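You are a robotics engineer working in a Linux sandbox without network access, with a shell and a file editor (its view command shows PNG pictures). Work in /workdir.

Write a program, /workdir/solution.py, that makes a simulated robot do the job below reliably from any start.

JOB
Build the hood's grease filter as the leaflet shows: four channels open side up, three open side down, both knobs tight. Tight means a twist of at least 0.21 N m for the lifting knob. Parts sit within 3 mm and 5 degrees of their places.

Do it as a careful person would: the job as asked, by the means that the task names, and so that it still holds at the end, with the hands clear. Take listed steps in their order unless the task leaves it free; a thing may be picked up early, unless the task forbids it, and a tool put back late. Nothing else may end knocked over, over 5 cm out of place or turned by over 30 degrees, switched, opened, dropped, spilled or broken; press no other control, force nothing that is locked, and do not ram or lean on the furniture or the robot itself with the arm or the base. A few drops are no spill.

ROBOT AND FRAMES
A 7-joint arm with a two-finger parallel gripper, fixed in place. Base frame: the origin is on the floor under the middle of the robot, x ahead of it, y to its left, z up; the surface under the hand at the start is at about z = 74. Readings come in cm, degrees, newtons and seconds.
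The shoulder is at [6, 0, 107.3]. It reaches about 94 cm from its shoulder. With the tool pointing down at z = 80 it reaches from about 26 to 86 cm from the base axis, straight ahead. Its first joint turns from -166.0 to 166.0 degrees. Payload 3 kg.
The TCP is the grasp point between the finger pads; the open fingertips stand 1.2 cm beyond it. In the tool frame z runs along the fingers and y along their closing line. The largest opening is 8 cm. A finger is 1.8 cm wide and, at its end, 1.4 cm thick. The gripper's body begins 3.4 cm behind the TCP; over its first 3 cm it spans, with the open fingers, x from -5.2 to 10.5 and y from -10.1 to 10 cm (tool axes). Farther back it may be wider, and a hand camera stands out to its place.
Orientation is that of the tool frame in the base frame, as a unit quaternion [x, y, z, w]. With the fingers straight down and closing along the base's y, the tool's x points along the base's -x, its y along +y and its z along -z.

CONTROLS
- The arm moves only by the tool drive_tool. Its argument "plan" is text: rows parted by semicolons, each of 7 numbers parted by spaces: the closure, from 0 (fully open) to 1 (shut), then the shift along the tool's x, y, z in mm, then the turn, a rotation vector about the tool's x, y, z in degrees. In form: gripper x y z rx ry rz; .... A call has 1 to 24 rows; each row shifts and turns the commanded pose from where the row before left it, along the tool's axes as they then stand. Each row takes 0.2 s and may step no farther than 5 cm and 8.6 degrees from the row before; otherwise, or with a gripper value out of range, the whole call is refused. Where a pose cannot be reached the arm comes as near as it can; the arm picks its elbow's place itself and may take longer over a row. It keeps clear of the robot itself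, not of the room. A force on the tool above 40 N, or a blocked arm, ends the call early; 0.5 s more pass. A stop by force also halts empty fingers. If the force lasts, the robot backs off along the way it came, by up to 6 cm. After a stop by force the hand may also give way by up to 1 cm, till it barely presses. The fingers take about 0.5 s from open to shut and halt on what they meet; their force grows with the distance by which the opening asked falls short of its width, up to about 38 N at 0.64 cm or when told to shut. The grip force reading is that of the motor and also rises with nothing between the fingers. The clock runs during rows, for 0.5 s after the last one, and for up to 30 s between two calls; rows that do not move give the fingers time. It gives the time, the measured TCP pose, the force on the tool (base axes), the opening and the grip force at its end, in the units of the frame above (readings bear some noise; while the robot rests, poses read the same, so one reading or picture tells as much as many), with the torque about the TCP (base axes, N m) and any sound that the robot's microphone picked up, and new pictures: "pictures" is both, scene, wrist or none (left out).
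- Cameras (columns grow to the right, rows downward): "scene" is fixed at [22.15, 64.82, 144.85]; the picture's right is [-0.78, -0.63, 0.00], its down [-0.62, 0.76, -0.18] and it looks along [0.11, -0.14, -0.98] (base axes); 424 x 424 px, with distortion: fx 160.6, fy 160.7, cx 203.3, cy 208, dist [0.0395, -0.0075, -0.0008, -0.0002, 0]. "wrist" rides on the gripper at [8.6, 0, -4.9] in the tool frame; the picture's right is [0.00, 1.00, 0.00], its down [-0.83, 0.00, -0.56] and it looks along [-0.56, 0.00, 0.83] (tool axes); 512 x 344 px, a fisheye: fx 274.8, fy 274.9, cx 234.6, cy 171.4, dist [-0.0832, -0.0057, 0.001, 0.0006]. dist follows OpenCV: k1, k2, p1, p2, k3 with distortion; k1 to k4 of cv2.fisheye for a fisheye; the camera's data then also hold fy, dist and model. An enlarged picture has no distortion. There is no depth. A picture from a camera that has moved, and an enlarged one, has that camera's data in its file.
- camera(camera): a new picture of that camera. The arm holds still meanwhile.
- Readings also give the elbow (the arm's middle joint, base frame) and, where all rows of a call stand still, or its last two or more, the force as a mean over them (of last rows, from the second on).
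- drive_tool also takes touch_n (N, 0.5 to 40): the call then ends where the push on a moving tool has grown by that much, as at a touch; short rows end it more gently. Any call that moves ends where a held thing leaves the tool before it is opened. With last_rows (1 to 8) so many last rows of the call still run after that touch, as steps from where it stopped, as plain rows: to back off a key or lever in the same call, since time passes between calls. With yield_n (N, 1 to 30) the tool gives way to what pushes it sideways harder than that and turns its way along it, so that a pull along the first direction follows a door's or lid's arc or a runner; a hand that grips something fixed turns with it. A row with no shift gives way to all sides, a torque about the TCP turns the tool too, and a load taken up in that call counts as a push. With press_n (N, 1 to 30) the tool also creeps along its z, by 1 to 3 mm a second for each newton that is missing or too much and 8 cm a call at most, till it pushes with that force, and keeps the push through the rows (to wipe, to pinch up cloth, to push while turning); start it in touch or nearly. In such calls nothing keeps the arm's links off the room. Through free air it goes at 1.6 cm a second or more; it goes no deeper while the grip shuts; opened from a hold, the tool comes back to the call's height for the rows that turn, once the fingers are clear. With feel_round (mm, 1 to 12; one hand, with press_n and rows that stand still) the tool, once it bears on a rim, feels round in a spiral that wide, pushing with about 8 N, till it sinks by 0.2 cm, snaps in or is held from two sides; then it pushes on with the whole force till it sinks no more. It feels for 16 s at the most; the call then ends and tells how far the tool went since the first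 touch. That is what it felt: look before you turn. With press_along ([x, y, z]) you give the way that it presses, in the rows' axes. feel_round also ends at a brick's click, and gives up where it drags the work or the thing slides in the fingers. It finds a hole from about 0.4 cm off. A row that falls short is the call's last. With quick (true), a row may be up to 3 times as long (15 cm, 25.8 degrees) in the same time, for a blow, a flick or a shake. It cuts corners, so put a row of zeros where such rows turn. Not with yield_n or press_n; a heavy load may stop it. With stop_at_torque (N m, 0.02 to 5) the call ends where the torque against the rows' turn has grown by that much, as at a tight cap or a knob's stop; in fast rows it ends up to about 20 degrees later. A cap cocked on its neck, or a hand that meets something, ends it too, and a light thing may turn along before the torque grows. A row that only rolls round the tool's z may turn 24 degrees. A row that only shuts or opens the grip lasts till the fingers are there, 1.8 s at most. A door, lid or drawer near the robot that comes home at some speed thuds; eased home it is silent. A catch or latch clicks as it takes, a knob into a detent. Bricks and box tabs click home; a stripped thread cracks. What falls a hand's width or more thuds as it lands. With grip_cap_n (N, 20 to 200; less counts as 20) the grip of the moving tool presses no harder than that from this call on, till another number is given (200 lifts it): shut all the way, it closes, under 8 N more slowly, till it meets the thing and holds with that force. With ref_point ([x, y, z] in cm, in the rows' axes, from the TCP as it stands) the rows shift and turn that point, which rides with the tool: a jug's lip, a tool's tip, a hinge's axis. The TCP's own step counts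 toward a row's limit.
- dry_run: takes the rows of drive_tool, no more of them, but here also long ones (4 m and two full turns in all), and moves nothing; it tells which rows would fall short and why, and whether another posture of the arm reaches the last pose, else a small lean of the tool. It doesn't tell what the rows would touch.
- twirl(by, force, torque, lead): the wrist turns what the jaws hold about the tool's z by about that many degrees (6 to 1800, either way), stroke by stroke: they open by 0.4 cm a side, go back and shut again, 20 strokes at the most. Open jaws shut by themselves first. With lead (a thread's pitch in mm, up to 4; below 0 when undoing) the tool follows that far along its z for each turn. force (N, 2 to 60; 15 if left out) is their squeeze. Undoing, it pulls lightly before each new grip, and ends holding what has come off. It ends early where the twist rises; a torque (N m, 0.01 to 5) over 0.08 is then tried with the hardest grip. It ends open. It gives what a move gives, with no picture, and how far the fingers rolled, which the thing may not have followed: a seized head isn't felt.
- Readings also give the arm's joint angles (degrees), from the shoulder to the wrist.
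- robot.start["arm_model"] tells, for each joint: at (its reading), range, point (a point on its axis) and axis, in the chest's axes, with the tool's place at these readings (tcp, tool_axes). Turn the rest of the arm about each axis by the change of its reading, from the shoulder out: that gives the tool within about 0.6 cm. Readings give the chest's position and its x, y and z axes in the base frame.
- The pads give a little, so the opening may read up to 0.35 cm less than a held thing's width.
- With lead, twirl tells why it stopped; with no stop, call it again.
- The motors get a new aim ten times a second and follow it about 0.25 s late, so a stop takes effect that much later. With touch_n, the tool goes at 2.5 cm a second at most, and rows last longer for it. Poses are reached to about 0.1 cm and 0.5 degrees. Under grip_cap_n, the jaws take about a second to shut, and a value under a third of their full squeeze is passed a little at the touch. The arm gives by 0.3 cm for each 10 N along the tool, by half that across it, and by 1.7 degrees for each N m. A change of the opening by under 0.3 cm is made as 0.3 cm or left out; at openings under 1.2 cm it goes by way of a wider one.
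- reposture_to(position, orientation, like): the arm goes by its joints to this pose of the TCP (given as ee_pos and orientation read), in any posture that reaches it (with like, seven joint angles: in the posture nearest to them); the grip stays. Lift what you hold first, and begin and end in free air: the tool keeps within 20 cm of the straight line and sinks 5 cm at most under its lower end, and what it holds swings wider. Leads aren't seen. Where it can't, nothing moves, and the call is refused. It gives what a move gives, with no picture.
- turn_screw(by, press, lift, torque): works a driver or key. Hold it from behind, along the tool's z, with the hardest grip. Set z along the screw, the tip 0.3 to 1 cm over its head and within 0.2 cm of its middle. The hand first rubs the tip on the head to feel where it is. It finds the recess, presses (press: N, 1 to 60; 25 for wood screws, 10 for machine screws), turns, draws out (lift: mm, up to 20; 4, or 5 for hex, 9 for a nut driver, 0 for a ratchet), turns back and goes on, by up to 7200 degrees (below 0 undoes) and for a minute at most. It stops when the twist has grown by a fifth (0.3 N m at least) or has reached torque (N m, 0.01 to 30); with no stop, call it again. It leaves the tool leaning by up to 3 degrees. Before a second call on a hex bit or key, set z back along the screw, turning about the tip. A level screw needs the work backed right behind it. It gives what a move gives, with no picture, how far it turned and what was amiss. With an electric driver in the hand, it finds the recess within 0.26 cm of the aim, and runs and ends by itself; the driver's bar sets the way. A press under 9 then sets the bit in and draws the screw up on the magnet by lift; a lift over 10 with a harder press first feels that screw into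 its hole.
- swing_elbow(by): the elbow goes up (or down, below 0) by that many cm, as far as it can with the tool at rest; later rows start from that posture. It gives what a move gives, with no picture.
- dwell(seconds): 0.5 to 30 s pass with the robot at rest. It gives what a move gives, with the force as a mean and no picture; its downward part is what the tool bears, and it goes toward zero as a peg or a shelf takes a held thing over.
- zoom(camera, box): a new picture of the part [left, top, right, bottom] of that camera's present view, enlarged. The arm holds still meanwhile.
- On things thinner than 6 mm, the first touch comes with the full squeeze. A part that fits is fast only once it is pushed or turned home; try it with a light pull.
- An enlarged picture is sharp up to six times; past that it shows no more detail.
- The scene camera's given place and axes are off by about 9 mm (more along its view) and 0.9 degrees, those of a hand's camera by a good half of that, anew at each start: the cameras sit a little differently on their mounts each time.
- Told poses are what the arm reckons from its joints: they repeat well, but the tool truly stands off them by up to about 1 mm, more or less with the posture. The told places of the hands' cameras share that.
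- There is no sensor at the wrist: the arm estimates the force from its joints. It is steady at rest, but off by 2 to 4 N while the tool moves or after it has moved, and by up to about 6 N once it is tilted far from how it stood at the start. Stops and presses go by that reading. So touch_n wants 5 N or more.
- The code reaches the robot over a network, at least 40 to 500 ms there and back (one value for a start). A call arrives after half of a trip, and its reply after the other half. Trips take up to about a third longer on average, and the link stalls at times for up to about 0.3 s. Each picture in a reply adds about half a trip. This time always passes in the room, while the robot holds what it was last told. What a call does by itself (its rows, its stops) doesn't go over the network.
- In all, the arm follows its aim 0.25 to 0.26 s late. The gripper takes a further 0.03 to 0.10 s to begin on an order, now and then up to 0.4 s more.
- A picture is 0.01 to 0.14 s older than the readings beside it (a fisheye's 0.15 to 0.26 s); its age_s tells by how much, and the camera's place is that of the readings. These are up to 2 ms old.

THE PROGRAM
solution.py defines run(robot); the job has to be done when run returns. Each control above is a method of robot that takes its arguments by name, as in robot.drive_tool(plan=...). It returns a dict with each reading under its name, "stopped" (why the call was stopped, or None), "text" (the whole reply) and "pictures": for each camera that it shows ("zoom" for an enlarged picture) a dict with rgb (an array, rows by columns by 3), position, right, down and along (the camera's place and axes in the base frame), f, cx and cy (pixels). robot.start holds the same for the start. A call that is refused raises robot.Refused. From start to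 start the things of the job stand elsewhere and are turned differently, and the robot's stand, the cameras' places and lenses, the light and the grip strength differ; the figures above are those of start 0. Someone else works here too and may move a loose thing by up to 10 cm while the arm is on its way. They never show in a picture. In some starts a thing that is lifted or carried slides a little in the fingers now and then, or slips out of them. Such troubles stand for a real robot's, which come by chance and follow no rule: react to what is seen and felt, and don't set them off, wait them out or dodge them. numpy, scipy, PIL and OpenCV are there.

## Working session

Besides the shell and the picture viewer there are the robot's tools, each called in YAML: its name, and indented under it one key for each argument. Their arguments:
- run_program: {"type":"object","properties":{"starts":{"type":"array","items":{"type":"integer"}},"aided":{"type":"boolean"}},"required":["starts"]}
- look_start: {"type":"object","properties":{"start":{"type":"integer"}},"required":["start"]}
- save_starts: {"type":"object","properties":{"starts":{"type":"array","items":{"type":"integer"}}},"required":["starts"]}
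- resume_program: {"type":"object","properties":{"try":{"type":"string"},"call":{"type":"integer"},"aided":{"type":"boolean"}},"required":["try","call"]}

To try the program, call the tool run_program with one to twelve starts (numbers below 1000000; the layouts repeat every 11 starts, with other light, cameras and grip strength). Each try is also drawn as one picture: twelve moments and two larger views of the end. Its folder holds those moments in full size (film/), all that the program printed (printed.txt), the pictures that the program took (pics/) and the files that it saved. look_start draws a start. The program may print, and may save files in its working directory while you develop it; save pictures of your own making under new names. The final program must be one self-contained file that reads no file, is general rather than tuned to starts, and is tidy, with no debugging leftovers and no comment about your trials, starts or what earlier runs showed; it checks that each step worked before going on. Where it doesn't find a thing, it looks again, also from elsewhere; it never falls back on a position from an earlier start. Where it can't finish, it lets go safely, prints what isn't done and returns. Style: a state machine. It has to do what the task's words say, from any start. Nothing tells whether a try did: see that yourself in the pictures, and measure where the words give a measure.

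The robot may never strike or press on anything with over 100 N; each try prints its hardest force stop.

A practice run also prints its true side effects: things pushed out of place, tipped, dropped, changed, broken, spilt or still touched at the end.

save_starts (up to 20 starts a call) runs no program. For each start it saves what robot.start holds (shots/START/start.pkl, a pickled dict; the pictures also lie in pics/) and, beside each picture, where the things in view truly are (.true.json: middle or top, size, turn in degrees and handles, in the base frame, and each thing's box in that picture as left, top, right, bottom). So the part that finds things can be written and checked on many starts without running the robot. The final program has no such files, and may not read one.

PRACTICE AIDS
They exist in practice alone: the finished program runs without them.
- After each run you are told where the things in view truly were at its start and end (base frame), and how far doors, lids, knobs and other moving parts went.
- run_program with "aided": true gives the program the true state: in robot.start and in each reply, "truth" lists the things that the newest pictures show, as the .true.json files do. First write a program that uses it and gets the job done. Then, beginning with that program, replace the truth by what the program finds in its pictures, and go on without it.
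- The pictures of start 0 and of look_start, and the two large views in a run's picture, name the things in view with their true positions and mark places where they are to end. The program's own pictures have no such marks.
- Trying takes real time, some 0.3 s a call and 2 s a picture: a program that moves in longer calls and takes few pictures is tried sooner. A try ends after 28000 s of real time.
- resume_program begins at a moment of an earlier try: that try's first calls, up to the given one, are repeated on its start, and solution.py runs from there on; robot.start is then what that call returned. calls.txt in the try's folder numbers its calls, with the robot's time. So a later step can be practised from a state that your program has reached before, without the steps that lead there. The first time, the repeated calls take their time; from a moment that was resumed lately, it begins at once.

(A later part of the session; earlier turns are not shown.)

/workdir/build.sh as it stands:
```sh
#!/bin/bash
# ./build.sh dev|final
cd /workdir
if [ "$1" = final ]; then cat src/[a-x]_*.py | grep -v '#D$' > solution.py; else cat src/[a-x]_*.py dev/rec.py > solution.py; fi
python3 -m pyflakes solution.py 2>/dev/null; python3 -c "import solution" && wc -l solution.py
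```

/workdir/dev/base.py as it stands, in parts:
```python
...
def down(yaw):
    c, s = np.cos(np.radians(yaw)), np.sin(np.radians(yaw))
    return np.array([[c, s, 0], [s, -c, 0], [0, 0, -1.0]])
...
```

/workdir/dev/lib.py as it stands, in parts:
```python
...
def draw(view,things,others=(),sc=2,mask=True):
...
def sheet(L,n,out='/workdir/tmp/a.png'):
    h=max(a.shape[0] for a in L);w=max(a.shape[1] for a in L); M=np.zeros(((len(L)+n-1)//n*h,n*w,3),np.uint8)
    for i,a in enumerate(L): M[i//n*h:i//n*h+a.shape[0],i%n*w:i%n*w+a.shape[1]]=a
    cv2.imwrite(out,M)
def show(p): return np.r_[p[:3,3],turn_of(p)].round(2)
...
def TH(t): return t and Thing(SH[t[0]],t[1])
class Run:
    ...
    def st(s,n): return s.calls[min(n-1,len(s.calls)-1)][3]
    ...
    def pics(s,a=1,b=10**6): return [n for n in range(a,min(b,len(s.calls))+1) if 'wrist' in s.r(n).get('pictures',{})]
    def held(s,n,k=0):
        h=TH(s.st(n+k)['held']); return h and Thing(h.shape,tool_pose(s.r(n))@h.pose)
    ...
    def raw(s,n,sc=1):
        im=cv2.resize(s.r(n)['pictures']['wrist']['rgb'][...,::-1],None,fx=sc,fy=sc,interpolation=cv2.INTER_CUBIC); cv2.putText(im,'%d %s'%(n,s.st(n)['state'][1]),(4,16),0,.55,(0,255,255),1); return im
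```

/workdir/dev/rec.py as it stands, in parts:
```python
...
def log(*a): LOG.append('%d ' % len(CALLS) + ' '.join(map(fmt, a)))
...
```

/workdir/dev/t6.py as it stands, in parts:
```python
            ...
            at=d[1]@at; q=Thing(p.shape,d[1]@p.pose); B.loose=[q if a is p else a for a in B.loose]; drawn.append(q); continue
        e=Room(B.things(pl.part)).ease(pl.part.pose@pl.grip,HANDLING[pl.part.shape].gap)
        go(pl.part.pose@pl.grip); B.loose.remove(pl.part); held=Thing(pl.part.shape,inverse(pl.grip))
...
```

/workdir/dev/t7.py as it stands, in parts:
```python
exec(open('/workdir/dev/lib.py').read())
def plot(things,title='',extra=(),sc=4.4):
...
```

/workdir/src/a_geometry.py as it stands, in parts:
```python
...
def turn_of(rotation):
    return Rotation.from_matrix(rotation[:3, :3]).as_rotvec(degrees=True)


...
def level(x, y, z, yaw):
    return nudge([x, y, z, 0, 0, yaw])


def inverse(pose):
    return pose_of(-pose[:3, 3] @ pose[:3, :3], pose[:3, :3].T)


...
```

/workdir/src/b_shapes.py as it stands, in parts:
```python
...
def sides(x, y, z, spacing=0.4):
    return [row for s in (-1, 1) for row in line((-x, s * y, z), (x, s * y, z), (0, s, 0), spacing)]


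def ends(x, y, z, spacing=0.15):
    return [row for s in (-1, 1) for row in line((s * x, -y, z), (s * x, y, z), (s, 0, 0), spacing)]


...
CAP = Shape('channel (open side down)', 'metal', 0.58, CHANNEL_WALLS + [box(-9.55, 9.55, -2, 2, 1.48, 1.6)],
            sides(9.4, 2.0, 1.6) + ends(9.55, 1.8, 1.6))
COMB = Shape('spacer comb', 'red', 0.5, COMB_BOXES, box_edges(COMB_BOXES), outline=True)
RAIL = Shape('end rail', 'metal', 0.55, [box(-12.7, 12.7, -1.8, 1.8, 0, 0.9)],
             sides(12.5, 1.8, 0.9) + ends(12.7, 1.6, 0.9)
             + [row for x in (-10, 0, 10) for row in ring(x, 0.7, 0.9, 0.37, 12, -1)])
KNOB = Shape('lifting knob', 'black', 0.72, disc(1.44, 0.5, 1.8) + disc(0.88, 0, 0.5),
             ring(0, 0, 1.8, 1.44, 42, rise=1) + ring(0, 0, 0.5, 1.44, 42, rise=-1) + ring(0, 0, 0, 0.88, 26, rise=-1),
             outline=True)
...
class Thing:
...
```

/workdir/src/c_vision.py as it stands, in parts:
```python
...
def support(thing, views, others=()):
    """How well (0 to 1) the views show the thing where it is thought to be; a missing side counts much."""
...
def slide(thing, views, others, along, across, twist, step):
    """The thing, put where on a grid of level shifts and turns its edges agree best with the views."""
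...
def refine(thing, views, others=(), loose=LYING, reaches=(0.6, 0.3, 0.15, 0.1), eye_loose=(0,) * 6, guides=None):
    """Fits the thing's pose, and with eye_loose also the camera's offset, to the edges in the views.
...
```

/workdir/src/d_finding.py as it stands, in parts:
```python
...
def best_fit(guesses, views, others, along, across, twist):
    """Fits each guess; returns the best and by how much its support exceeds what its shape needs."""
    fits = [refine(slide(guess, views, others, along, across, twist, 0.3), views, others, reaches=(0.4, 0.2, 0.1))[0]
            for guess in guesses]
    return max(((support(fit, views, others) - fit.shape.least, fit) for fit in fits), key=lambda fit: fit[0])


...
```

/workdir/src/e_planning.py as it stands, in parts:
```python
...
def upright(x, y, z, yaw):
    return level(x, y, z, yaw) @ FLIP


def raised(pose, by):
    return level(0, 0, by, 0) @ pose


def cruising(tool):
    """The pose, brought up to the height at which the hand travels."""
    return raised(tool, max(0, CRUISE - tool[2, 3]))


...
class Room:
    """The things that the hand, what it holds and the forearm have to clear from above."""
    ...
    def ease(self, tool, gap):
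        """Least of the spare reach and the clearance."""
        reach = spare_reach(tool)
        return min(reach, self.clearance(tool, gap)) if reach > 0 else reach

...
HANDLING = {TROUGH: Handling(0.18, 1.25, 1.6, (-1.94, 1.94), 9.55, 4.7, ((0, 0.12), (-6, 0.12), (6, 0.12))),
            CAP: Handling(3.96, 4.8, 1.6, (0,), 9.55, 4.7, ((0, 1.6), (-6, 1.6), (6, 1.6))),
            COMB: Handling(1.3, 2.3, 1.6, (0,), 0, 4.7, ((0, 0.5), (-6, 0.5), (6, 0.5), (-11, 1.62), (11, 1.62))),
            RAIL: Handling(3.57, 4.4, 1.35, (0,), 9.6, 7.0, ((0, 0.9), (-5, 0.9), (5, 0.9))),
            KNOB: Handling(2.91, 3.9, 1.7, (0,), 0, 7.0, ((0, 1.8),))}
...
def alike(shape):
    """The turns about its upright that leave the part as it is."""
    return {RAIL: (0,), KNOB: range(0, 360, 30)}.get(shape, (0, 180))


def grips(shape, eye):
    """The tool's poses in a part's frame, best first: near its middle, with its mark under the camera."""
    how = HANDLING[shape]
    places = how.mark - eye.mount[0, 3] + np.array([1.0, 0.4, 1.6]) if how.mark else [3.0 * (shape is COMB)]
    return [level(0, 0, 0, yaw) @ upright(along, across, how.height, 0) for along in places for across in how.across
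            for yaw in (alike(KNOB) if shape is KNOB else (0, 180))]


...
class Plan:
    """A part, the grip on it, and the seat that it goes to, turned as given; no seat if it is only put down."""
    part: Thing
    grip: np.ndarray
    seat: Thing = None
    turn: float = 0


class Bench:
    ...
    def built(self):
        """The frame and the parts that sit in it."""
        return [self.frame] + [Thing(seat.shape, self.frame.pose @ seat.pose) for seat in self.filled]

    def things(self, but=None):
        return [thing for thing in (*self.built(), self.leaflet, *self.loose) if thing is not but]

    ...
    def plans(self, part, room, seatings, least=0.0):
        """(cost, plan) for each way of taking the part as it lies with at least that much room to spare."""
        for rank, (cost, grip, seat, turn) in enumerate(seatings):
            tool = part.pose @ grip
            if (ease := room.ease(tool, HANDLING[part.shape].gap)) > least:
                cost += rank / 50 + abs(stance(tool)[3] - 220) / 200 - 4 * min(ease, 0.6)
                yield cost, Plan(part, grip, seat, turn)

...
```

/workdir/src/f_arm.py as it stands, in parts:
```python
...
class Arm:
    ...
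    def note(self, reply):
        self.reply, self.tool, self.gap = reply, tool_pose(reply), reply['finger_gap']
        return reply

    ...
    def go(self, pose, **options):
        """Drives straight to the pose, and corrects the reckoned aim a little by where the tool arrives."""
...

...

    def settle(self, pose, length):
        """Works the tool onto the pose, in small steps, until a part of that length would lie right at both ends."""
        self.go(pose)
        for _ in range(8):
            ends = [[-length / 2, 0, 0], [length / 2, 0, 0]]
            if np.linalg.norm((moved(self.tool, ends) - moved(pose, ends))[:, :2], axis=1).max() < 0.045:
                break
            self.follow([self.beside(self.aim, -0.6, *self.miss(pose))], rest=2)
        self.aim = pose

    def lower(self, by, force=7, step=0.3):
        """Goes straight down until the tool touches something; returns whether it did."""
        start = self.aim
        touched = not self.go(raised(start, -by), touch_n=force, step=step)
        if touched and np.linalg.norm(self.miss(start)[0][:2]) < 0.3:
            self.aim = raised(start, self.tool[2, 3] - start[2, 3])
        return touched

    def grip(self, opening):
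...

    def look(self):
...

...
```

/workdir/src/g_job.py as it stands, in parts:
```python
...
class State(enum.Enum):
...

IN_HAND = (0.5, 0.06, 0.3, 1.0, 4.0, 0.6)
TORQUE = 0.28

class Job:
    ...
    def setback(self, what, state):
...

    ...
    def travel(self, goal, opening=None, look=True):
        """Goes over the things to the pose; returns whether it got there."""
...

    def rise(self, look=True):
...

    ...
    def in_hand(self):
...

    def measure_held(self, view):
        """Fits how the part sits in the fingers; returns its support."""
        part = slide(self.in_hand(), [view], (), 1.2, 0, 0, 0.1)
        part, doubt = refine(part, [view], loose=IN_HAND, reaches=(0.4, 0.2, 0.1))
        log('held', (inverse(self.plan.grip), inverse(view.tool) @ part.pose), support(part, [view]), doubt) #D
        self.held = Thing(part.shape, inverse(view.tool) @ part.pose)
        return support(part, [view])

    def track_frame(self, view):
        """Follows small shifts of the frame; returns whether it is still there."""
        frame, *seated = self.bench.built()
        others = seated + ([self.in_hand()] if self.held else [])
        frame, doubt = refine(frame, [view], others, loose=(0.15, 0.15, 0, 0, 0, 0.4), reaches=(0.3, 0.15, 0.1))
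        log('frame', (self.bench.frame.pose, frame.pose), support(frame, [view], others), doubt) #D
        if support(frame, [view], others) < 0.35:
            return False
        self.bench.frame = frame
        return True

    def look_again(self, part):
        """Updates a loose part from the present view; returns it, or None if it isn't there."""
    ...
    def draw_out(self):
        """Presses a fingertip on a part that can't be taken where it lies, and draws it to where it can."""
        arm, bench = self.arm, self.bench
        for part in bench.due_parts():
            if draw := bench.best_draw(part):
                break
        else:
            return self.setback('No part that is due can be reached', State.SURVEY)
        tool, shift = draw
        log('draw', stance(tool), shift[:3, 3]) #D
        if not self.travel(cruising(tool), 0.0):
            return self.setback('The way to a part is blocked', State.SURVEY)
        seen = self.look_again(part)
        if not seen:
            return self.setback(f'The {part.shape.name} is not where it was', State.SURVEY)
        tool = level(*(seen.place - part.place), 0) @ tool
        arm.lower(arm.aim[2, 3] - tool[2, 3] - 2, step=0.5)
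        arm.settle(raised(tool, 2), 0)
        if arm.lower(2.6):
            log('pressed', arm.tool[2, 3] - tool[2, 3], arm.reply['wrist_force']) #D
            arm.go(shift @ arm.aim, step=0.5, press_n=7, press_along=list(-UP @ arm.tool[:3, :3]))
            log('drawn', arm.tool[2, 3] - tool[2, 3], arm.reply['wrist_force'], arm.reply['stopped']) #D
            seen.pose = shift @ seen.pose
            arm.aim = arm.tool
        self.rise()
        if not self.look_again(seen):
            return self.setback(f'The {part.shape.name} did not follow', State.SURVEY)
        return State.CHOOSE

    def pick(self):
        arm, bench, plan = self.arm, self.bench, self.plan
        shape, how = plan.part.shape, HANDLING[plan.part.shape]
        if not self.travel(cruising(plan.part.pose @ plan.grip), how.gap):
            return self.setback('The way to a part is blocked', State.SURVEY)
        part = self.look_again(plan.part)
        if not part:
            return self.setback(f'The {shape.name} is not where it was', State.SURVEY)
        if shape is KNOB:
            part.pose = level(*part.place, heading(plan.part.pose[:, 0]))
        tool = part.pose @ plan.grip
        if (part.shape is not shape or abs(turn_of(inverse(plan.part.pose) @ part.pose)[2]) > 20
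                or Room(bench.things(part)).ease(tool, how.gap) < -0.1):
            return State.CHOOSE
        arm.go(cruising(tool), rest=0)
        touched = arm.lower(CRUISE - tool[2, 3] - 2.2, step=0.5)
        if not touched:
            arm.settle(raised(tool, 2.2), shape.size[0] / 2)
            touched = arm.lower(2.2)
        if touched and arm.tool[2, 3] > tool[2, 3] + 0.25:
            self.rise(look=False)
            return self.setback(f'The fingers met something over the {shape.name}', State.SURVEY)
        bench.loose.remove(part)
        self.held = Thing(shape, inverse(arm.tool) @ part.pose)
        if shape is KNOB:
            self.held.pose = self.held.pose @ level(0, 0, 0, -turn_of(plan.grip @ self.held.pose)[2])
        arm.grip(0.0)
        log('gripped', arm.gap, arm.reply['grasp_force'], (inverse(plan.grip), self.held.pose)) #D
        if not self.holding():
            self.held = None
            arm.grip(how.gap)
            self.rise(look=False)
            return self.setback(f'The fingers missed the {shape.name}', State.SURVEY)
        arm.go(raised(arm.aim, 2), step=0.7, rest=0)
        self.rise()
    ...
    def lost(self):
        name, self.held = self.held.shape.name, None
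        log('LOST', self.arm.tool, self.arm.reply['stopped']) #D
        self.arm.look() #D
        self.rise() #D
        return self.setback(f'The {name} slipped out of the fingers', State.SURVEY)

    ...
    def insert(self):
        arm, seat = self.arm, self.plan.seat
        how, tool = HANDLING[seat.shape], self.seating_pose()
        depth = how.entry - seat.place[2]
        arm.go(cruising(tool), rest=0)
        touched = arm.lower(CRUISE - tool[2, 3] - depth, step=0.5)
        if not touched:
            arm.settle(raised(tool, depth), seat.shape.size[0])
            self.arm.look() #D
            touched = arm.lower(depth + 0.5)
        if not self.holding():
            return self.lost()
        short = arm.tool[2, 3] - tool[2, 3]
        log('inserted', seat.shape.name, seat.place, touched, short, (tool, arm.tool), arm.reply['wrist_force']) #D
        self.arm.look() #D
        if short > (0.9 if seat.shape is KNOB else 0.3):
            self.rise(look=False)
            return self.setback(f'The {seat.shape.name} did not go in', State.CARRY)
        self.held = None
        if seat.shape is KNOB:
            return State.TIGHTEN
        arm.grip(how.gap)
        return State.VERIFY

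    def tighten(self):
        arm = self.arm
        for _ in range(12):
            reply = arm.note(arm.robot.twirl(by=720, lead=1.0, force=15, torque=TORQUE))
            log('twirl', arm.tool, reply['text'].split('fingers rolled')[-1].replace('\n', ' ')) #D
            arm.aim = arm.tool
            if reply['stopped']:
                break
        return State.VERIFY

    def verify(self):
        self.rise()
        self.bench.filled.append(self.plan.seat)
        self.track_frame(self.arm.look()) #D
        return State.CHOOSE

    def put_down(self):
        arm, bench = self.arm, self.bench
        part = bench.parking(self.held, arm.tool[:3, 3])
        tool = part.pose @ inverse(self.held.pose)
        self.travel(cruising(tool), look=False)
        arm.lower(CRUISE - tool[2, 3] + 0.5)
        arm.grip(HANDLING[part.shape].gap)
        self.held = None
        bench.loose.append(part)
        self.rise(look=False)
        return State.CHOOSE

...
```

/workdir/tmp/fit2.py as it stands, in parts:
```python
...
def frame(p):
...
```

View /workdir/tmp/a.png

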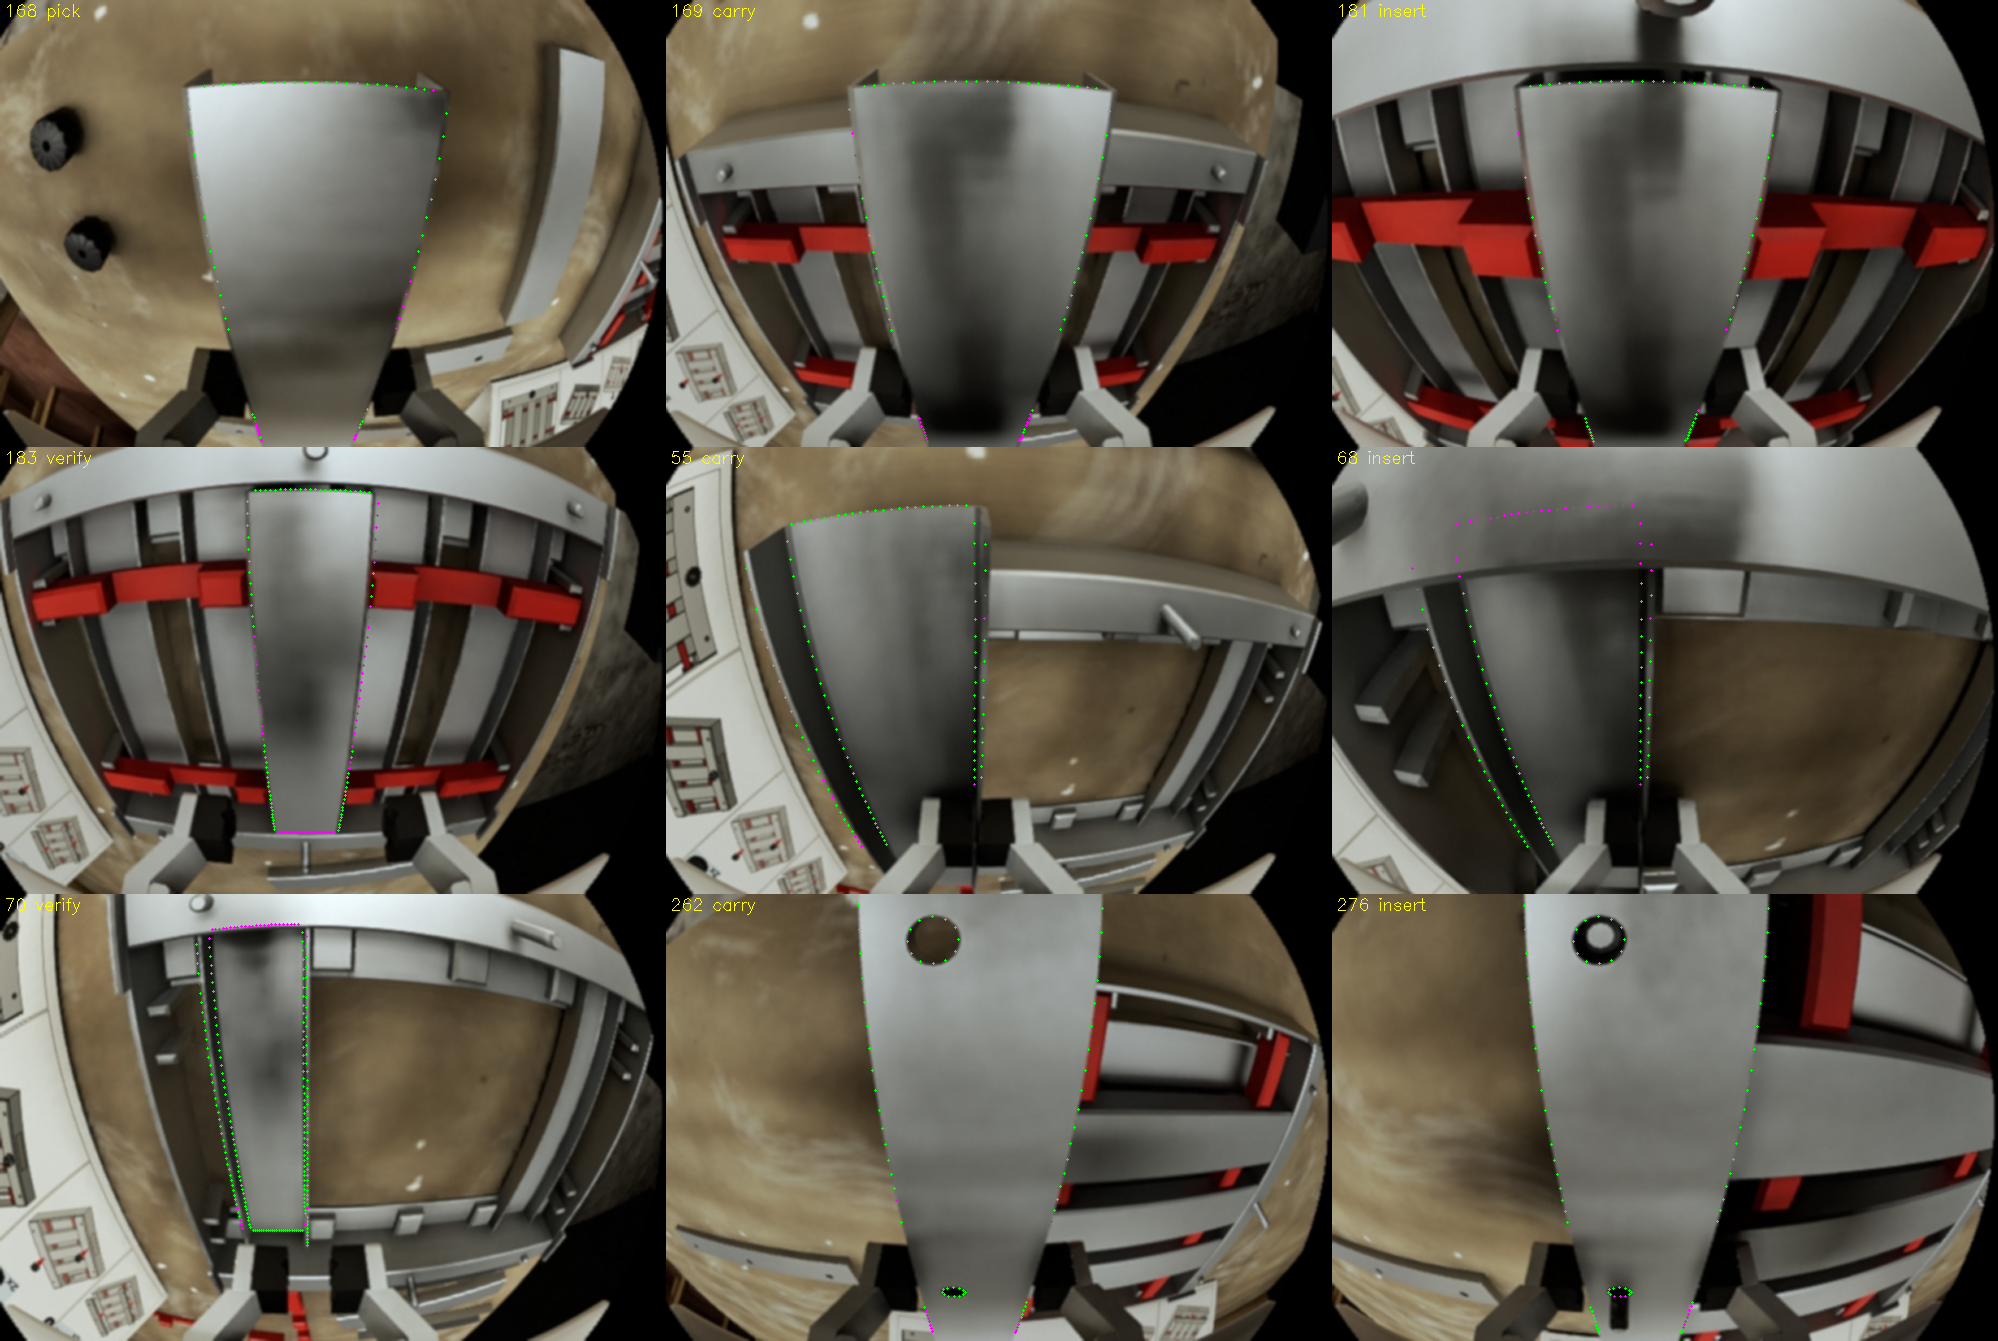

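```bash
cd /workdir && python3 - <<'E'
p='src/b_shapes.py'; s=open(p).read()
s=s.replace("sides(9.4, 2.0, 1.6) + ends(9.55, 1.8, 1.6))","sides(9.4, 1.93, 1.6) + ends(9.53, 1.8, 1.6))")
open(p,'w').write(s)
p='src/e_planning.py'; s=open(p).read()
s=s.replace('''    return [level(0, 0, 0, yaw) @ upright(along, across, how.height, 0) for along in places for across in how.across
            for yaw in (alike(KNOB) if shape is KNOB else (0, 180))]''','''    return [level(0, 0, 0, yaw) @ upright(along, across, how.height, 0)
            for along in places for across in how.across for yaw in ((0, 180) if shape is RAIL else (0,))]''')
s=s.replace('''    """A part, the grip on it, and the seat that it goes to, turned as given; no seat if it is only put down."""
    part: Thing
    grip: np.ndarray
''','''    """A part, turned by spin, the grip on it, and its seat, turned by turn; no seat if it is only put down."""
    part: Thing
    spin: float
    grip: np.ndarray
''')
s=s.replace('''        for rank, (cost, grip, seat, turn) in enumerate(seatings):
            tool = part.pose @ grip
''','''        for (rank, (cost, grip, seat, turn)), spin in itertools.product(enumerate(seatings), alike(part.shape)):
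            tool = part.pose @ level(0, 0, 0, spin) @ grip
''').replace("yield cost, Plan(part, grip, seat, turn)","yield cost, Plan(part, spin, grip, seat, turn)")
open(p,'w').write(s)
p='src/c_vision.py'; s=open(p).read()
open(p,'w').write(s)
p='src/d_finding.py'; s=open(p).read()
s=s.replace('''    fits = [refine(slide(guess, views, others, along, across, twist, 0.3), views, others, reaches=(0.4, 0.2, 0.1))[0]
            for guess in guesses]''','''    fits = [refine(slide(guess, views, others, along, across, twist, 0.3), views, others, (3, 3, 0, 0, 0, 3 * twist),
                   (0.4, 0.2, 0.1))[0] for guess in guesses]''')
open(p,'w').write(s)
p='src/g_job.py'; s=open(p).read()
s=s.replace('''IN_HAND = (0.5, 0.06, 0.3, 1.0, 4.0, 0.6)
''','')
s=s.replace('''        part = slide(self.in_hand(), [view], (), 1.2, 0, 0, 0.1)
        part, doubt = refine(part, [view], loose=IN_HAND, reaches=(0.4, 0.2, 0.1))
''','''        play = (0, 0, 0.5, 0, 0, 0) if self.held.shape is KNOB else (0.5, 0.05, 0.4, 0.7, 4.0, 0.5)
        part = slide(self.in_hand(), [view], (), 2.4 * play[0], 0, 0, 0.1)
        part, doubt = refine(part, [view], loose=play, reaches=(0.4, 0.2, 0.1))
''').replace("support(part, [view]), doubt) #D","support(part, [view])) #D").replace("support(frame, [view], others), doubt) #D","support(frame, [view], others)) #D")
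a=s.index("    def pick(self)"); b=s.index("        arm.grip(0.0)")
s=s[:a]+'''    def pick(self):
        arm, bench, plan = self.arm, self.bench, self.plan
        part, shape, how = plan.part, plan.part.shape, HANDLING[plan.part.shape]
        spin = level(0, 0, 0, plan.spin)
        if not self.travel(cruising(part.pose @ spin @ plan.grip), how.gap):
            return self.setback('The way to a part is blocked', State.SURVEY)
        for height in (3.5, 0):
            part = self.look_again(part)
            if not part:
                self.rise(look=False)
                return self.setback(f'The {shape.name} is not where it was', State.SURVEY)
            tool = part.pose @ spin @ plan.grip
            if (part.shape is not shape or abs(turn_of(inverse(plan.part.pose) @ part.pose)[2]) > 20
                    or Room(bench.things(part)).ease(tool, how.gap) < -0.1):
                self.rise(look=False)
                return State.CHOOSE
            arm.settle(raised(tool, arm.aim[2, 3] - tool[2, 3]), 0.15 if height else 0.06)
            if arm.lower(arm.aim[2, 3] - tool[2, 3] - height, look=height > 0) and arm.tool[2, 3] > tool[2, 3] + 0.25:
                self.rise(look=False)
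                return self.setback(f'The fingers met something over the {shape.name}', State.SURVEY)
        bench.loose.remove(part)
        self.held = Thing(shape, inverse(arm.tool) @ part.pose @ spin)
'''+s[b:]
s=s.replace("arm.settle(raised(tool, 2), 0)","arm.settle(raised(tool, 2), 0.15)").replace("arm.settle(raised(tool, depth), seat.shape.size[0])","arm.settle(raised(tool, depth), 0.045, seat.shape.size[0])")
s=s.replace("            self.arm.look() #D\n            touched = arm.lower(depth + 0.5)","            touched = arm.lower(depth + 0.9, look=True)")
s=s.replace("if short > (0.9 if seat.shape is KNOB else 0.3):","if short > (1.05 if seat.shape is KNOB else 0.3):")
a=s.index("    def tighten(self)"); b=s.index("    def put_down")
s=s[:a]+'''    def tighten(self):
        arm = self.arm
        tool = self.bench.frame.pose @ self.plan.seat.pose @ level(0, 0, 0, self.plan.turn) @ self.plan.grip
        for by in (360, *[720] * 6):
            reply = arm.note(arm.robot.twirl(by=by, lead=1.0, force=15, torque=TORQUE))
            log('twirl', (tool, arm.tool), reply['text'].split('fingers rolled')[-1].replace('\\n', ' ')) #D
            arm.aim, arm.opening = arm.tool, arm.gap
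            if reply['stopped']:
                break
            arm.go(tool)
        return State.VERIFY

    def verify(self):
        self.rise()
        view, seat = self.arm.look(), self.plan.seat
        self.track_frame(view)
        others = self.bench.built()
        part = refine(Thing(seat.shape, self.bench.frame.pose @ seat.pose), [view], others, (0.2, 0.3, 0.3, 3, 2, 2), (0.4, 0.2, 0.1))[0]
        log('verify', (self.bench.frame.pose @ seat.pose, part.pose), support(part, [view], others)) #D
        self.bench.filled.append(seat)
        return State.CHOOSE

'''+s[b:]
open(p,'w').write(s)
p='src/f_arm.py'; s=open(p).read()
s=s.replace('''    def settle(self, pose, length):
        """Works the tool onto the pose, in small steps, until a part of that length would lie right at both ends."""''','''    def settle(self, pose, within, length=0):
        """Works the tool onto the pose, in small steps, until a part of that length would lie right at both ends."""''').replace("max() < 0.045","max() < within")
s=s.replace('''    def lower(self, by, force=7, step=0.3):''','''    def lower(self, by, step=0.4, look=False):''').replace("touch_n=force, step=step)","touch_n=7, step=step, look=look)")
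open(p,'w').write(s)
E
sed -i 's/pl.part.pose@pl.grip/pl.part.pose@level(0,0,0,pl.spin)@pl.grip/g' dev/t6.py; ./build.sh dev
```

```text
1230 solution.py
```

run_program:
  starts: [14,15,16,12]

```text
start 14: the program ran to its end; ended at 865 s after 397 calls; force stops 1, the hardest at 40 N; side effects: none; picture: runs/013_start14/film.png
truly, at the start (base frame, cm): 
truly, at the end (base frame, cm): filter frame middle [33.9, 38.5, 77.2], turned 136.0 degrees; baffle channel middle [27.4, 44.9, 75.1], turned -43.0 degrees; baffle channel middle [40.5, 32.4, 75.1], turned -43.0 degrees; baffle channel middle [31.6, 40.5, 75.1], turned -43.0 degrees; baffle channel middle [35.9, 36.4, 75.1], turned -44.0 degrees; baffle channel middle [29.4, 42.6, 77.2], turned 137.0 degrees; baffle channel middle [38.1, 34.4, 77.2], turned 136.0 degrees; baffle channel middle [33.7, 38.5, 77.2], turned 137.0 degrees; spacer comb middle [37.9, 42.9, 76.7], turned -43.0 degrees; end rail middle [40.7, 45.9, 78.6], turned -43.0 degrees; spacer comb middle [29.7, 34.2, 76.7], turned 136.0 degrees; end rail middle [26.9, 31.1, 78.6], turned 136.0 degrees; lifting knob middle [70.8, 3.0, 74.9], turned 129.0 degrees; lifting knob middle [38.0, 44.1, 79.4], turned -37.0 degrees
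The fingers met something over the channel (open side up); trying again
The channel (open side up) did not go in; trying again
No channel (open side up) is in sight; trying again
The channel (open side up) is not where it was; trying again
No channel (open side up) is in sight; trying again
The channel (open side up) is not where it was; trying again
The channel (open side down) is not where it was; trying again
The lifting knob did not go in; trying again
The lifting knob did not go in; trying again
The lifting knob did not go in; trying again
The lifting knob did not go in; trying again
The lifting knob did not go in; trying again
The lifting knob did not go in; trying again
filled 11

start 15: the program ran to its end; ended at 752 s after 387 calls; force stops 0; side effects: none; picture: runs/013_start15/film.png
truly, at the start (base frame, cm): 
truly, at the end (base frame, cm): filter frame middle [32.0, 37.8, 77.2], turned -136.0 degrees; baffle channel middle [29.7, 35.7, 75.1], turned 44.0 degrees; baffle channel middle [38.5, 44.0, 75.1], turned 44.0 degrees; baffle channel middle [34.1, 39.9, 75.1], turned -136.0 degrees; baffle channel middle [25.4, 31.5, 75.1], turned 44.0 degrees; baffle channel middle [27.7, 33.7, 77.2], turned -136.0 degrees; baffle channel middle [36.2, 42.0, 77.2], turned -136.0 degrees; baffle channel middle [31.9, 37.8, 77.2], turned -136.0 degrees; spacer comb middle [36.1, 33.5, 76.7], turned -136.0 degrees; end rail middle [39.1, 30.6, 78.6], turned -136.0 degrees; spacer comb middle [27.8, 42.1, 76.7], turned 44.0 degrees; end rail middle [25.2, 44.8, 79.8], turned 50.0 degrees; lifting knob middle [66.9, 0.7, 74.9], turned -161.0 degrees; lifting knob middle [62.9, 9.3, 74.9], turned 102.0 degrees
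The channel (open side up) is not where it was; trying again
The spacer comb did not go in; trying again
The spacer comb did not go in; trying again
The spacer comb did not go in; trying again
The end rail did not go in; trying again
The end rail did not go in; trying again
The end rail did not go in; trying again
The end rail did not go in; trying again
The end rail did not go in; trying again
The end rail did not go in; trying again
The end rail did not go in; trying again
The end rail did not go in; trying again
The end rail did not go in; trying again
filled 10

start 16: the program ran to its end; ended at 564 s after 202 calls; force stops 0; side effects: none; picture: runs/013_start16/film.png
truly, at the start (base frame, cm): 
truly, at the end (base frame, cm): 
No channel (open side up) is in sight; trying again
No channel (open side up) is in sight; trying again
The channel (open side up) is not where it was; trying again
The spacer comb is not where it was; trying again
No part that is due can be reached; trying again
No part that is due can be reached; trying again
No part that is due can be reached; trying again
No part that is due can be reached; trying again
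No part that is due can be reached; trying again
No part that is due can be reached; trying again
No part that is due can be reached; trying again
No part that is due can be reached; trying again
No part that is due can be reached; trying again
filled 5

start 12: the program ran to its end; ended at 489 s after 157 calls; force stops 0; side effects: none; picture: runs/013_start12/film.png
truly, at the start (base frame, cm): filter frame middle [40.3, 46.5, 77.2], turned -46.0 degrees; baffle channel middle [20.6, 54.4, 74.8], turned -51.0 degrees; baffle channel middle [52.4, 22.3, 74.8], turned -46.0 degrees; baffle channel middle [11.3, 65.0, 74.8], turned -47.0 degrees; baffle channel middle [1.4, 76.8, 74.8], turned -135.0 degrees; baffle channel middle [48.8, 28.3, 74.8], turned 135.0 degrees; baffle channel middle [15.9, 61.2, 74.8], turned 135.0 degrees; baffle channel middle [58.7, 15.7, 74.8], turned 130.0 degrees; spacer comb middle [22.8, 72.4, 74.8], turned -47.0 degrees; end rail middle [66.7, 31.9, 74.4], turned -54.0 degrees; spacer comb middle [36.1, 74.2, 74.8], turned -55.0 degrees; end rail middle [75.2, 33.4, 74.4], turned 135.0 degrees; lifting knob middle [59.2, 6.6, 74.9], turned 150.0 degrees; lifting knob middle [81.9, 41.1, 74.9], turned 76.0 degrees
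truly, at the end (base frame, cm): filter frame middle [40.3, 46.5, 77.2], turned -46.0 degrees; baffle channel middle [20.6, 54.4, 74.8], turned -51.0 degrees; baffle channel middle [52.4, 22.3, 74.8], turned -46.0 degrees; baffle channel middle [11.3, 65.0, 74.8], turned -47.0 degrees; baffle channel middle [46.6, 40.1, 75.1], turned 134.0 degrees; baffle channel middle [48.8, 28.3, 74.8], turned 135.0 degrees; baffle channel middle [15.9, 61.2, 74.8], turned 135.0 degrees; baffle channel middle [58.7, 15.7, 74.8], turned 130.0 degrees; spacer comb middle [22.8, 72.4, 74.8], turned -47.0 degrees; end rail middle [66.7, 31.9, 74.4], turned -54.0 degrees; spacer comb middle [36.1, 74.2, 74.8], turned -55.0 degrees; end rail middle [75.2, 33.4, 74.4], turned 135.0 degrees; lifting knob middle [81.9, 41.1, 74.9], turned 76.0 degrees; leaflet middle [65.1, 69.9, 87.3], turned -51.0 degrees
The channel (open side up) is not where it was; trying again
The channel (open side up) is not where it was; trying again
The channel (open side up) is not where it was; trying again
The channel (open side up) is not where it was; trying again
The channel (open side up) is not where it was; trying again
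The channel (open side up) is not where it was; trying again
The channel (open side up) is not where it was; trying again
The channel (open side up) is not where it was; trying again
The channel (open side up) is not where it was; trying again
The channel (open side up) is not where it was; trying again
The channel (open side up) is not where it was; trying again
The channel (open side up) is not where it was; trying again
The channel (open side up) is not where it was; trying again
filled 1
```

```bash
cd /workdir; for d in runs/013_*; do echo $d; grep -E 'SETBACK|LOST|STOP|SOUND|NO ROUTE|real time|twirl' $d/log.txt | cut -c1-170; done
```

```text
runs/013_start12
44 SETBACK The channel (open side up) is not where it was
54 SETBACK The channel (open side up) is not where it was
63 SETBACK The channel (open side up) is not where it was
72 SETBACK The channel (open side up) is not where it was
82 SETBACK The channel (open side up) is not where it was
91 SETBACK The channel (open side up) is not where it was
100 SETBACK The channel (open side up) is not where it was
109 SETBACK The channel (open side up) is not where it was
118 SETBACK The channel (open side up) is not where it was
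127 SETBACK The channel (open side up) is not where it was
136 SETBACK The channel (open side up) is not where it was
146 SETBACK The channel (open side up) is not where it was
155 SETBACK The channel (open side up) is not where it was
157 real time 437.19 robot time 488.70 NoneType: None
runs/013_start14
54 SETBACK The fingers met something over the channel (open side up)
96 SETBACK The channel (open side up) did not go in
109 SETBACK No channel (open side up) is in sight
119 SETBACK The channel (open side up) is not where it was
128 SETBACK No channel (open side up) is in sight
137 SETBACK The channel (open side up) is not where it was
257 STOP drive_tool stopped in row 7: the force on the tool passed its limit at 40 N (the readings are from after the stop); the commanded pose is now the measured one
261 SETBACK The channel (open side down) is not where it was
363 SETBACK The lifting knob did not go in
369 SETBACK The lifting knob did not go in
377 SETBACK The lifting knob did not go in
383 SETBACK The lifting knob did not go in
389 SETBACK The lifting knob did not go in
395 SETBACK The lifting knob did not go in
397 real time 856.91 robot time 864.80 NoneType: None
runs/013_start15
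21 SETBACK The channel (open side up) is not where it was
131 SETBACK The spacer comb did not go in
174 SETBACK The spacer comb did not go in
188 SETBACK The spacer comb did not go in
302 SETBACK The end rail did not go in
316 SETBACK The end rail did not go in
330 SETBACK The end rail did not go in
339 SETBACK The end rail did not go in
353 SETBACK The end rail did not go in
363 SETBACK The end rail did not go in
371 SETBACK The end rail did not go in
377 SETBACK The end rail did not go in
384 SETBACK The end rail did not go in
387 real time 783.27 robot time 752.20 NoneType: None
runs/013_start16
73 SETBACK No channel (open side up) is in sight
82 SETBACK No channel (open side up) is in sight
91 SETBACK The channel (open side up) is not where it was
137 SETBACK The spacer comb is not where it was
144 SETBACK No part that is due can be reached
151 SETBACK No part that is due can be reached
158 SETBACK No part that is due can be reached
165 SETBACK No part that is due can be reached
172 SETBACK No part that is due can be reached
179 SETBACK No part that is due can be reached
186 SETBACK No part that is due can be reached
193 SETBACK No part that is due can be reached
200 SETBACK No part that is due can be reached
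202 real time 547.00 robot time 564.00 NoneType: None
```

```bash
cd /workdir && sed -n '/^4[2-9] /p;/^5[0-4] /p' runs/013_start12/log.txt | cut -c1-200; grep -h 'again' runs/013_*/log.txt | awk '{k=$3 $4 $5 $6; sub(/d\[.*/,"",k); a[k]=a[k]" "$NF} END{for(k in a) print k, a[k]}'; cat > tmp/x.py <<'E'
exec(open('/workdir/dev/lib.py').read())
L=[]
for name,ns in (('013_start12',(44,54)),('013_start15',(21,)),('013_start14',(119,137,261)),('013_start16',(91,137))):
    R=Run(name)
    for n in ns:
        n=R.pics(1,n)[-1]; v=R.view(n); p=TH(R.st(n)['plan'][0]) if R.st(n)['plan'] else None
        im=draw(v,[TH(t) for t in R.st(n)['loose']],sc=1,mask=False); cv2.putText(im,'%s %d %s z%.0f'%(name[-2:],n,R.st(n)['state'][1],v.tool[2,3]),(4,16),0,.55,(0,255,255),1); L.append(im)
sheet(L,4)
E
python3 tmp/x.py
```

```text
42 frame d[-0.08 0.08 0.00 0.00 0.00 0.04] 0.81
42 verify d[0.10 -0.15 0.26 -2.72 -0.41 -0.04] 0.88
42 == CHOOSE 1
42 == PICK 1
43 again channel (open side up) d[0.99 0.74 0.00 0.00 0.00 -2.56] -0.35
44 SETBACK The channel (open side up) is not where it was
44 == SURVEY 1
51 parts e up)[52.3 22.4] e up)[20.4 54.5] down)[15.7 61.1] down)[48.7 28.3] down)[58.7 15.9] e up)[11. 65.]  rail[66.5 32.2]  comb[22.5 72.7]  comb[35.9 74.7]  rail[75.1 33.8]  knob[59.4  6.7]  knob[
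51 == CHOOSE 1
52 REACH out of reach, approached as far as the arm can: row 1
52 == PICK 1
53 again channel (open side up) d[0.95 -0.28 0.00 0.00 0.00 0.89] -0.36
54 SETBACK The channel (open side up) is not where it was
54 == SURVEY 1
channel(opensideup)  0.33 0.21 -0.35 -0.36 -0.37 -0.36 -0.31 -0.36 -0.36 -0.37 -0.31 -0.31 -0.31 -0.37 -0.31 0.43 0.43 0.02 0.05 0.31 0.33 0.31 0.22 -0.19 -0.18 0.29 0.17 -0.02 0.23 -0.40 0.28 0.20 0.32 0.35 0.34 0.27 0.31 0.23 0.41 0.40 0.25 0.16 0.28 0.21 -0.16 0.40 0.34
channel(opensidedown)  0.07 0.10 0.35 0.34 0.35 0.34 0.35 0.22 0.35 0.34 0.31 0.30 0.32 0.30 0.32 0.31 0.07 0.08
endrail  0.38 0.34 0.35 0.35 0.37 0.33 0.36 0.28 0.32 0.22
spacercomb  0.38 0.34 0.31 0.31 0.33 0.29 0.35 0.34 0.30 0.29 0.35 0.33 0.33 0.35 0.22 0.31 -0.04
liftingknob  0.15 0.13
```

View /workdir/tmp/a.png

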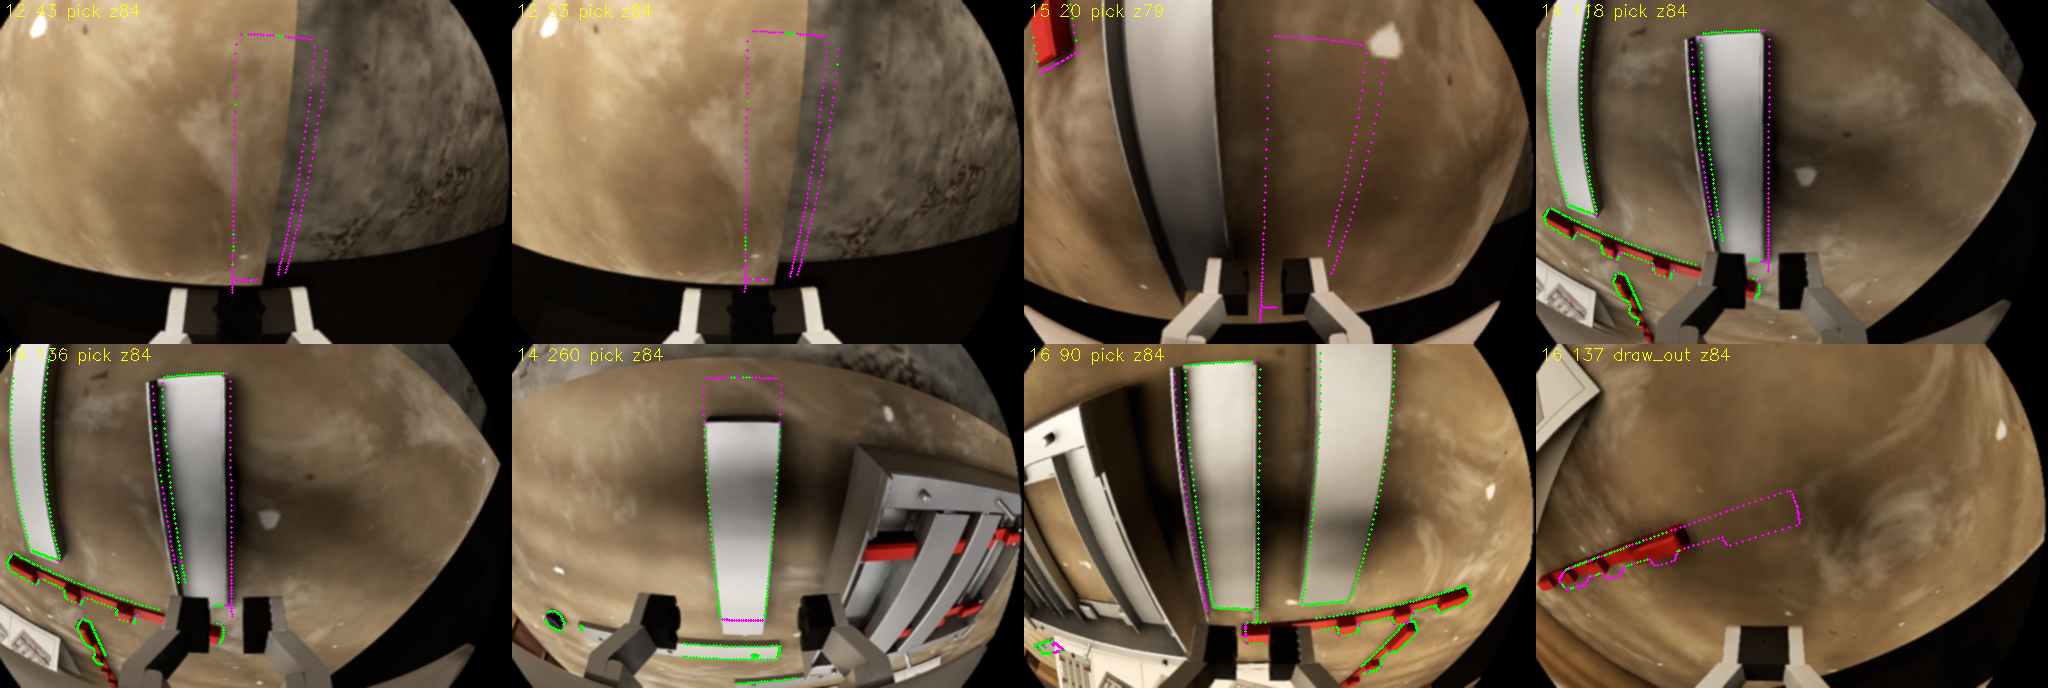

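```bash
cd /workdir && cat > tmp/x.py <<'E'
exec(open('/workdir/dev/lib.py').read())
L=[]
for name,n in (('013_start14',118),('013_start16',90),('013_start15',17+2)):
    R=Run(name); n=R.pics(1,n)[-1]; v=R.view(n); p=TH(R.st(n)['plan'][0])
    m,f=best_fit([p],[v],[],1.5,.9,3); print(m,show(inverse(p.pose)@f.pose))
    r,g,b=cv2.split(v.rgb)
    for im in (R.raw(n,3),draw(v,[f],sc=3,mask=False),cv2.resize(cv2.merge([np.clip((b-.44*r)*2+20,0,255).astype(np.uint8)]*3),None,fx=3,fy=3),cv2.resize(cv2.merge([np.clip((b/(r+8)-.3)*400,0,255).astype(np.uint8)]*3),None,fx=3,fy=3)): L.append(im[20:620,400:900])
sheet(L,4)
E
python3 tmp/x.py; sed -n '/^25[0-9] /p' runs/013_start14/log.txt | cut -c1-200;  sed -n '/^13[0-9] /p;/^14[0-4] /p' runs/013_start16/log.txt | cut -c1-250
```

```text
-0.1870018933475846 [0.13 0.24 0.   0.   0.   0.04]
-0.15727526704764744 [-0.01  0.45  0.    0.    0.   -0.14]
0.23371322253696147 [-0.52 -0.38  0.    0.    0.   -0.12]
251 inserted channel (open side down) [-6.00 0.00 2.40] True 0.02 d[-0.05 0.06 -0.02 0.26 -0.22 0.19] [-0.40 2.30 0.50]
252 == VERIFY 7
253 frame d[-0.06 0.06 0.00 0.00 0.00 -0.05] 0.79
253 verify d[-0.17 -0.11 -0.18 0.11 1.32 -0.19] 0.54
253 == CHOOSE 8
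253 == DRAW_OUT 8
253 draw [45.17 24.81 76.80 195.00 -0.00 0.00] [0.52 -2.95 0.00]
254 again channel (open side down) d[-2.21 -0.13 0.00 0.00 0.00 0.01] 0.35
257 STOP drive_tool stopped in row 7: the force on the tool passed its limit at 40 N (the readings are from after the stop); the commanded pose is now the measured one
257 pressed 0.04 [-1.00 2.80 0.60]
258 drawn 0.01 [-2.30 5.50 8.30] None
259 again channel (open side down) d[0.04 0.16 0.00 0.00 0.00 1.80] 0.22
259 == CHOOSE 8
259 == PICK 8
134 inserted spacer comb [0.00 -6.00 1.90] True 0.11 d[0.10 -0.03 -0.11 0.19 -0.45 0.11] [1.60 -0.80 0.80]
135 == VERIFY 4
136 frame d[-0.01 -0.02 0.00 0.00 0.00 0.05] 0.82
136 verify d[-0.01 -0.01 0.06 -0.10 -0.10 0.17] 0.86
136 == CHOOSE 5
136 == DRAW_OUT 5
136 draw [14.15 75.48 76.82 195.00 0.00 0.00] [-4.70 -1.71 0.00]
137 again spacer comb d[1.77 -0.38 0.00 0.00 0.00 -0.24] -0.04
137 SETBACK The spacer comb is not where it was
137 == SURVEY 5
144 parts  rail[62.9 21.6] down)[38.4 21. ] down)[55.4  8.4] down)[ 7.8 54.1]  comb[30.4 85.1]  rail[73.8 38.2]  knob[61.2  3.9]  knob[53.4 -4. ]
144 == CHOOSE 5
144 == DRAW_OUT 5
144 SETBACK No part that is due can be reached
144 == SURVEY 5
```

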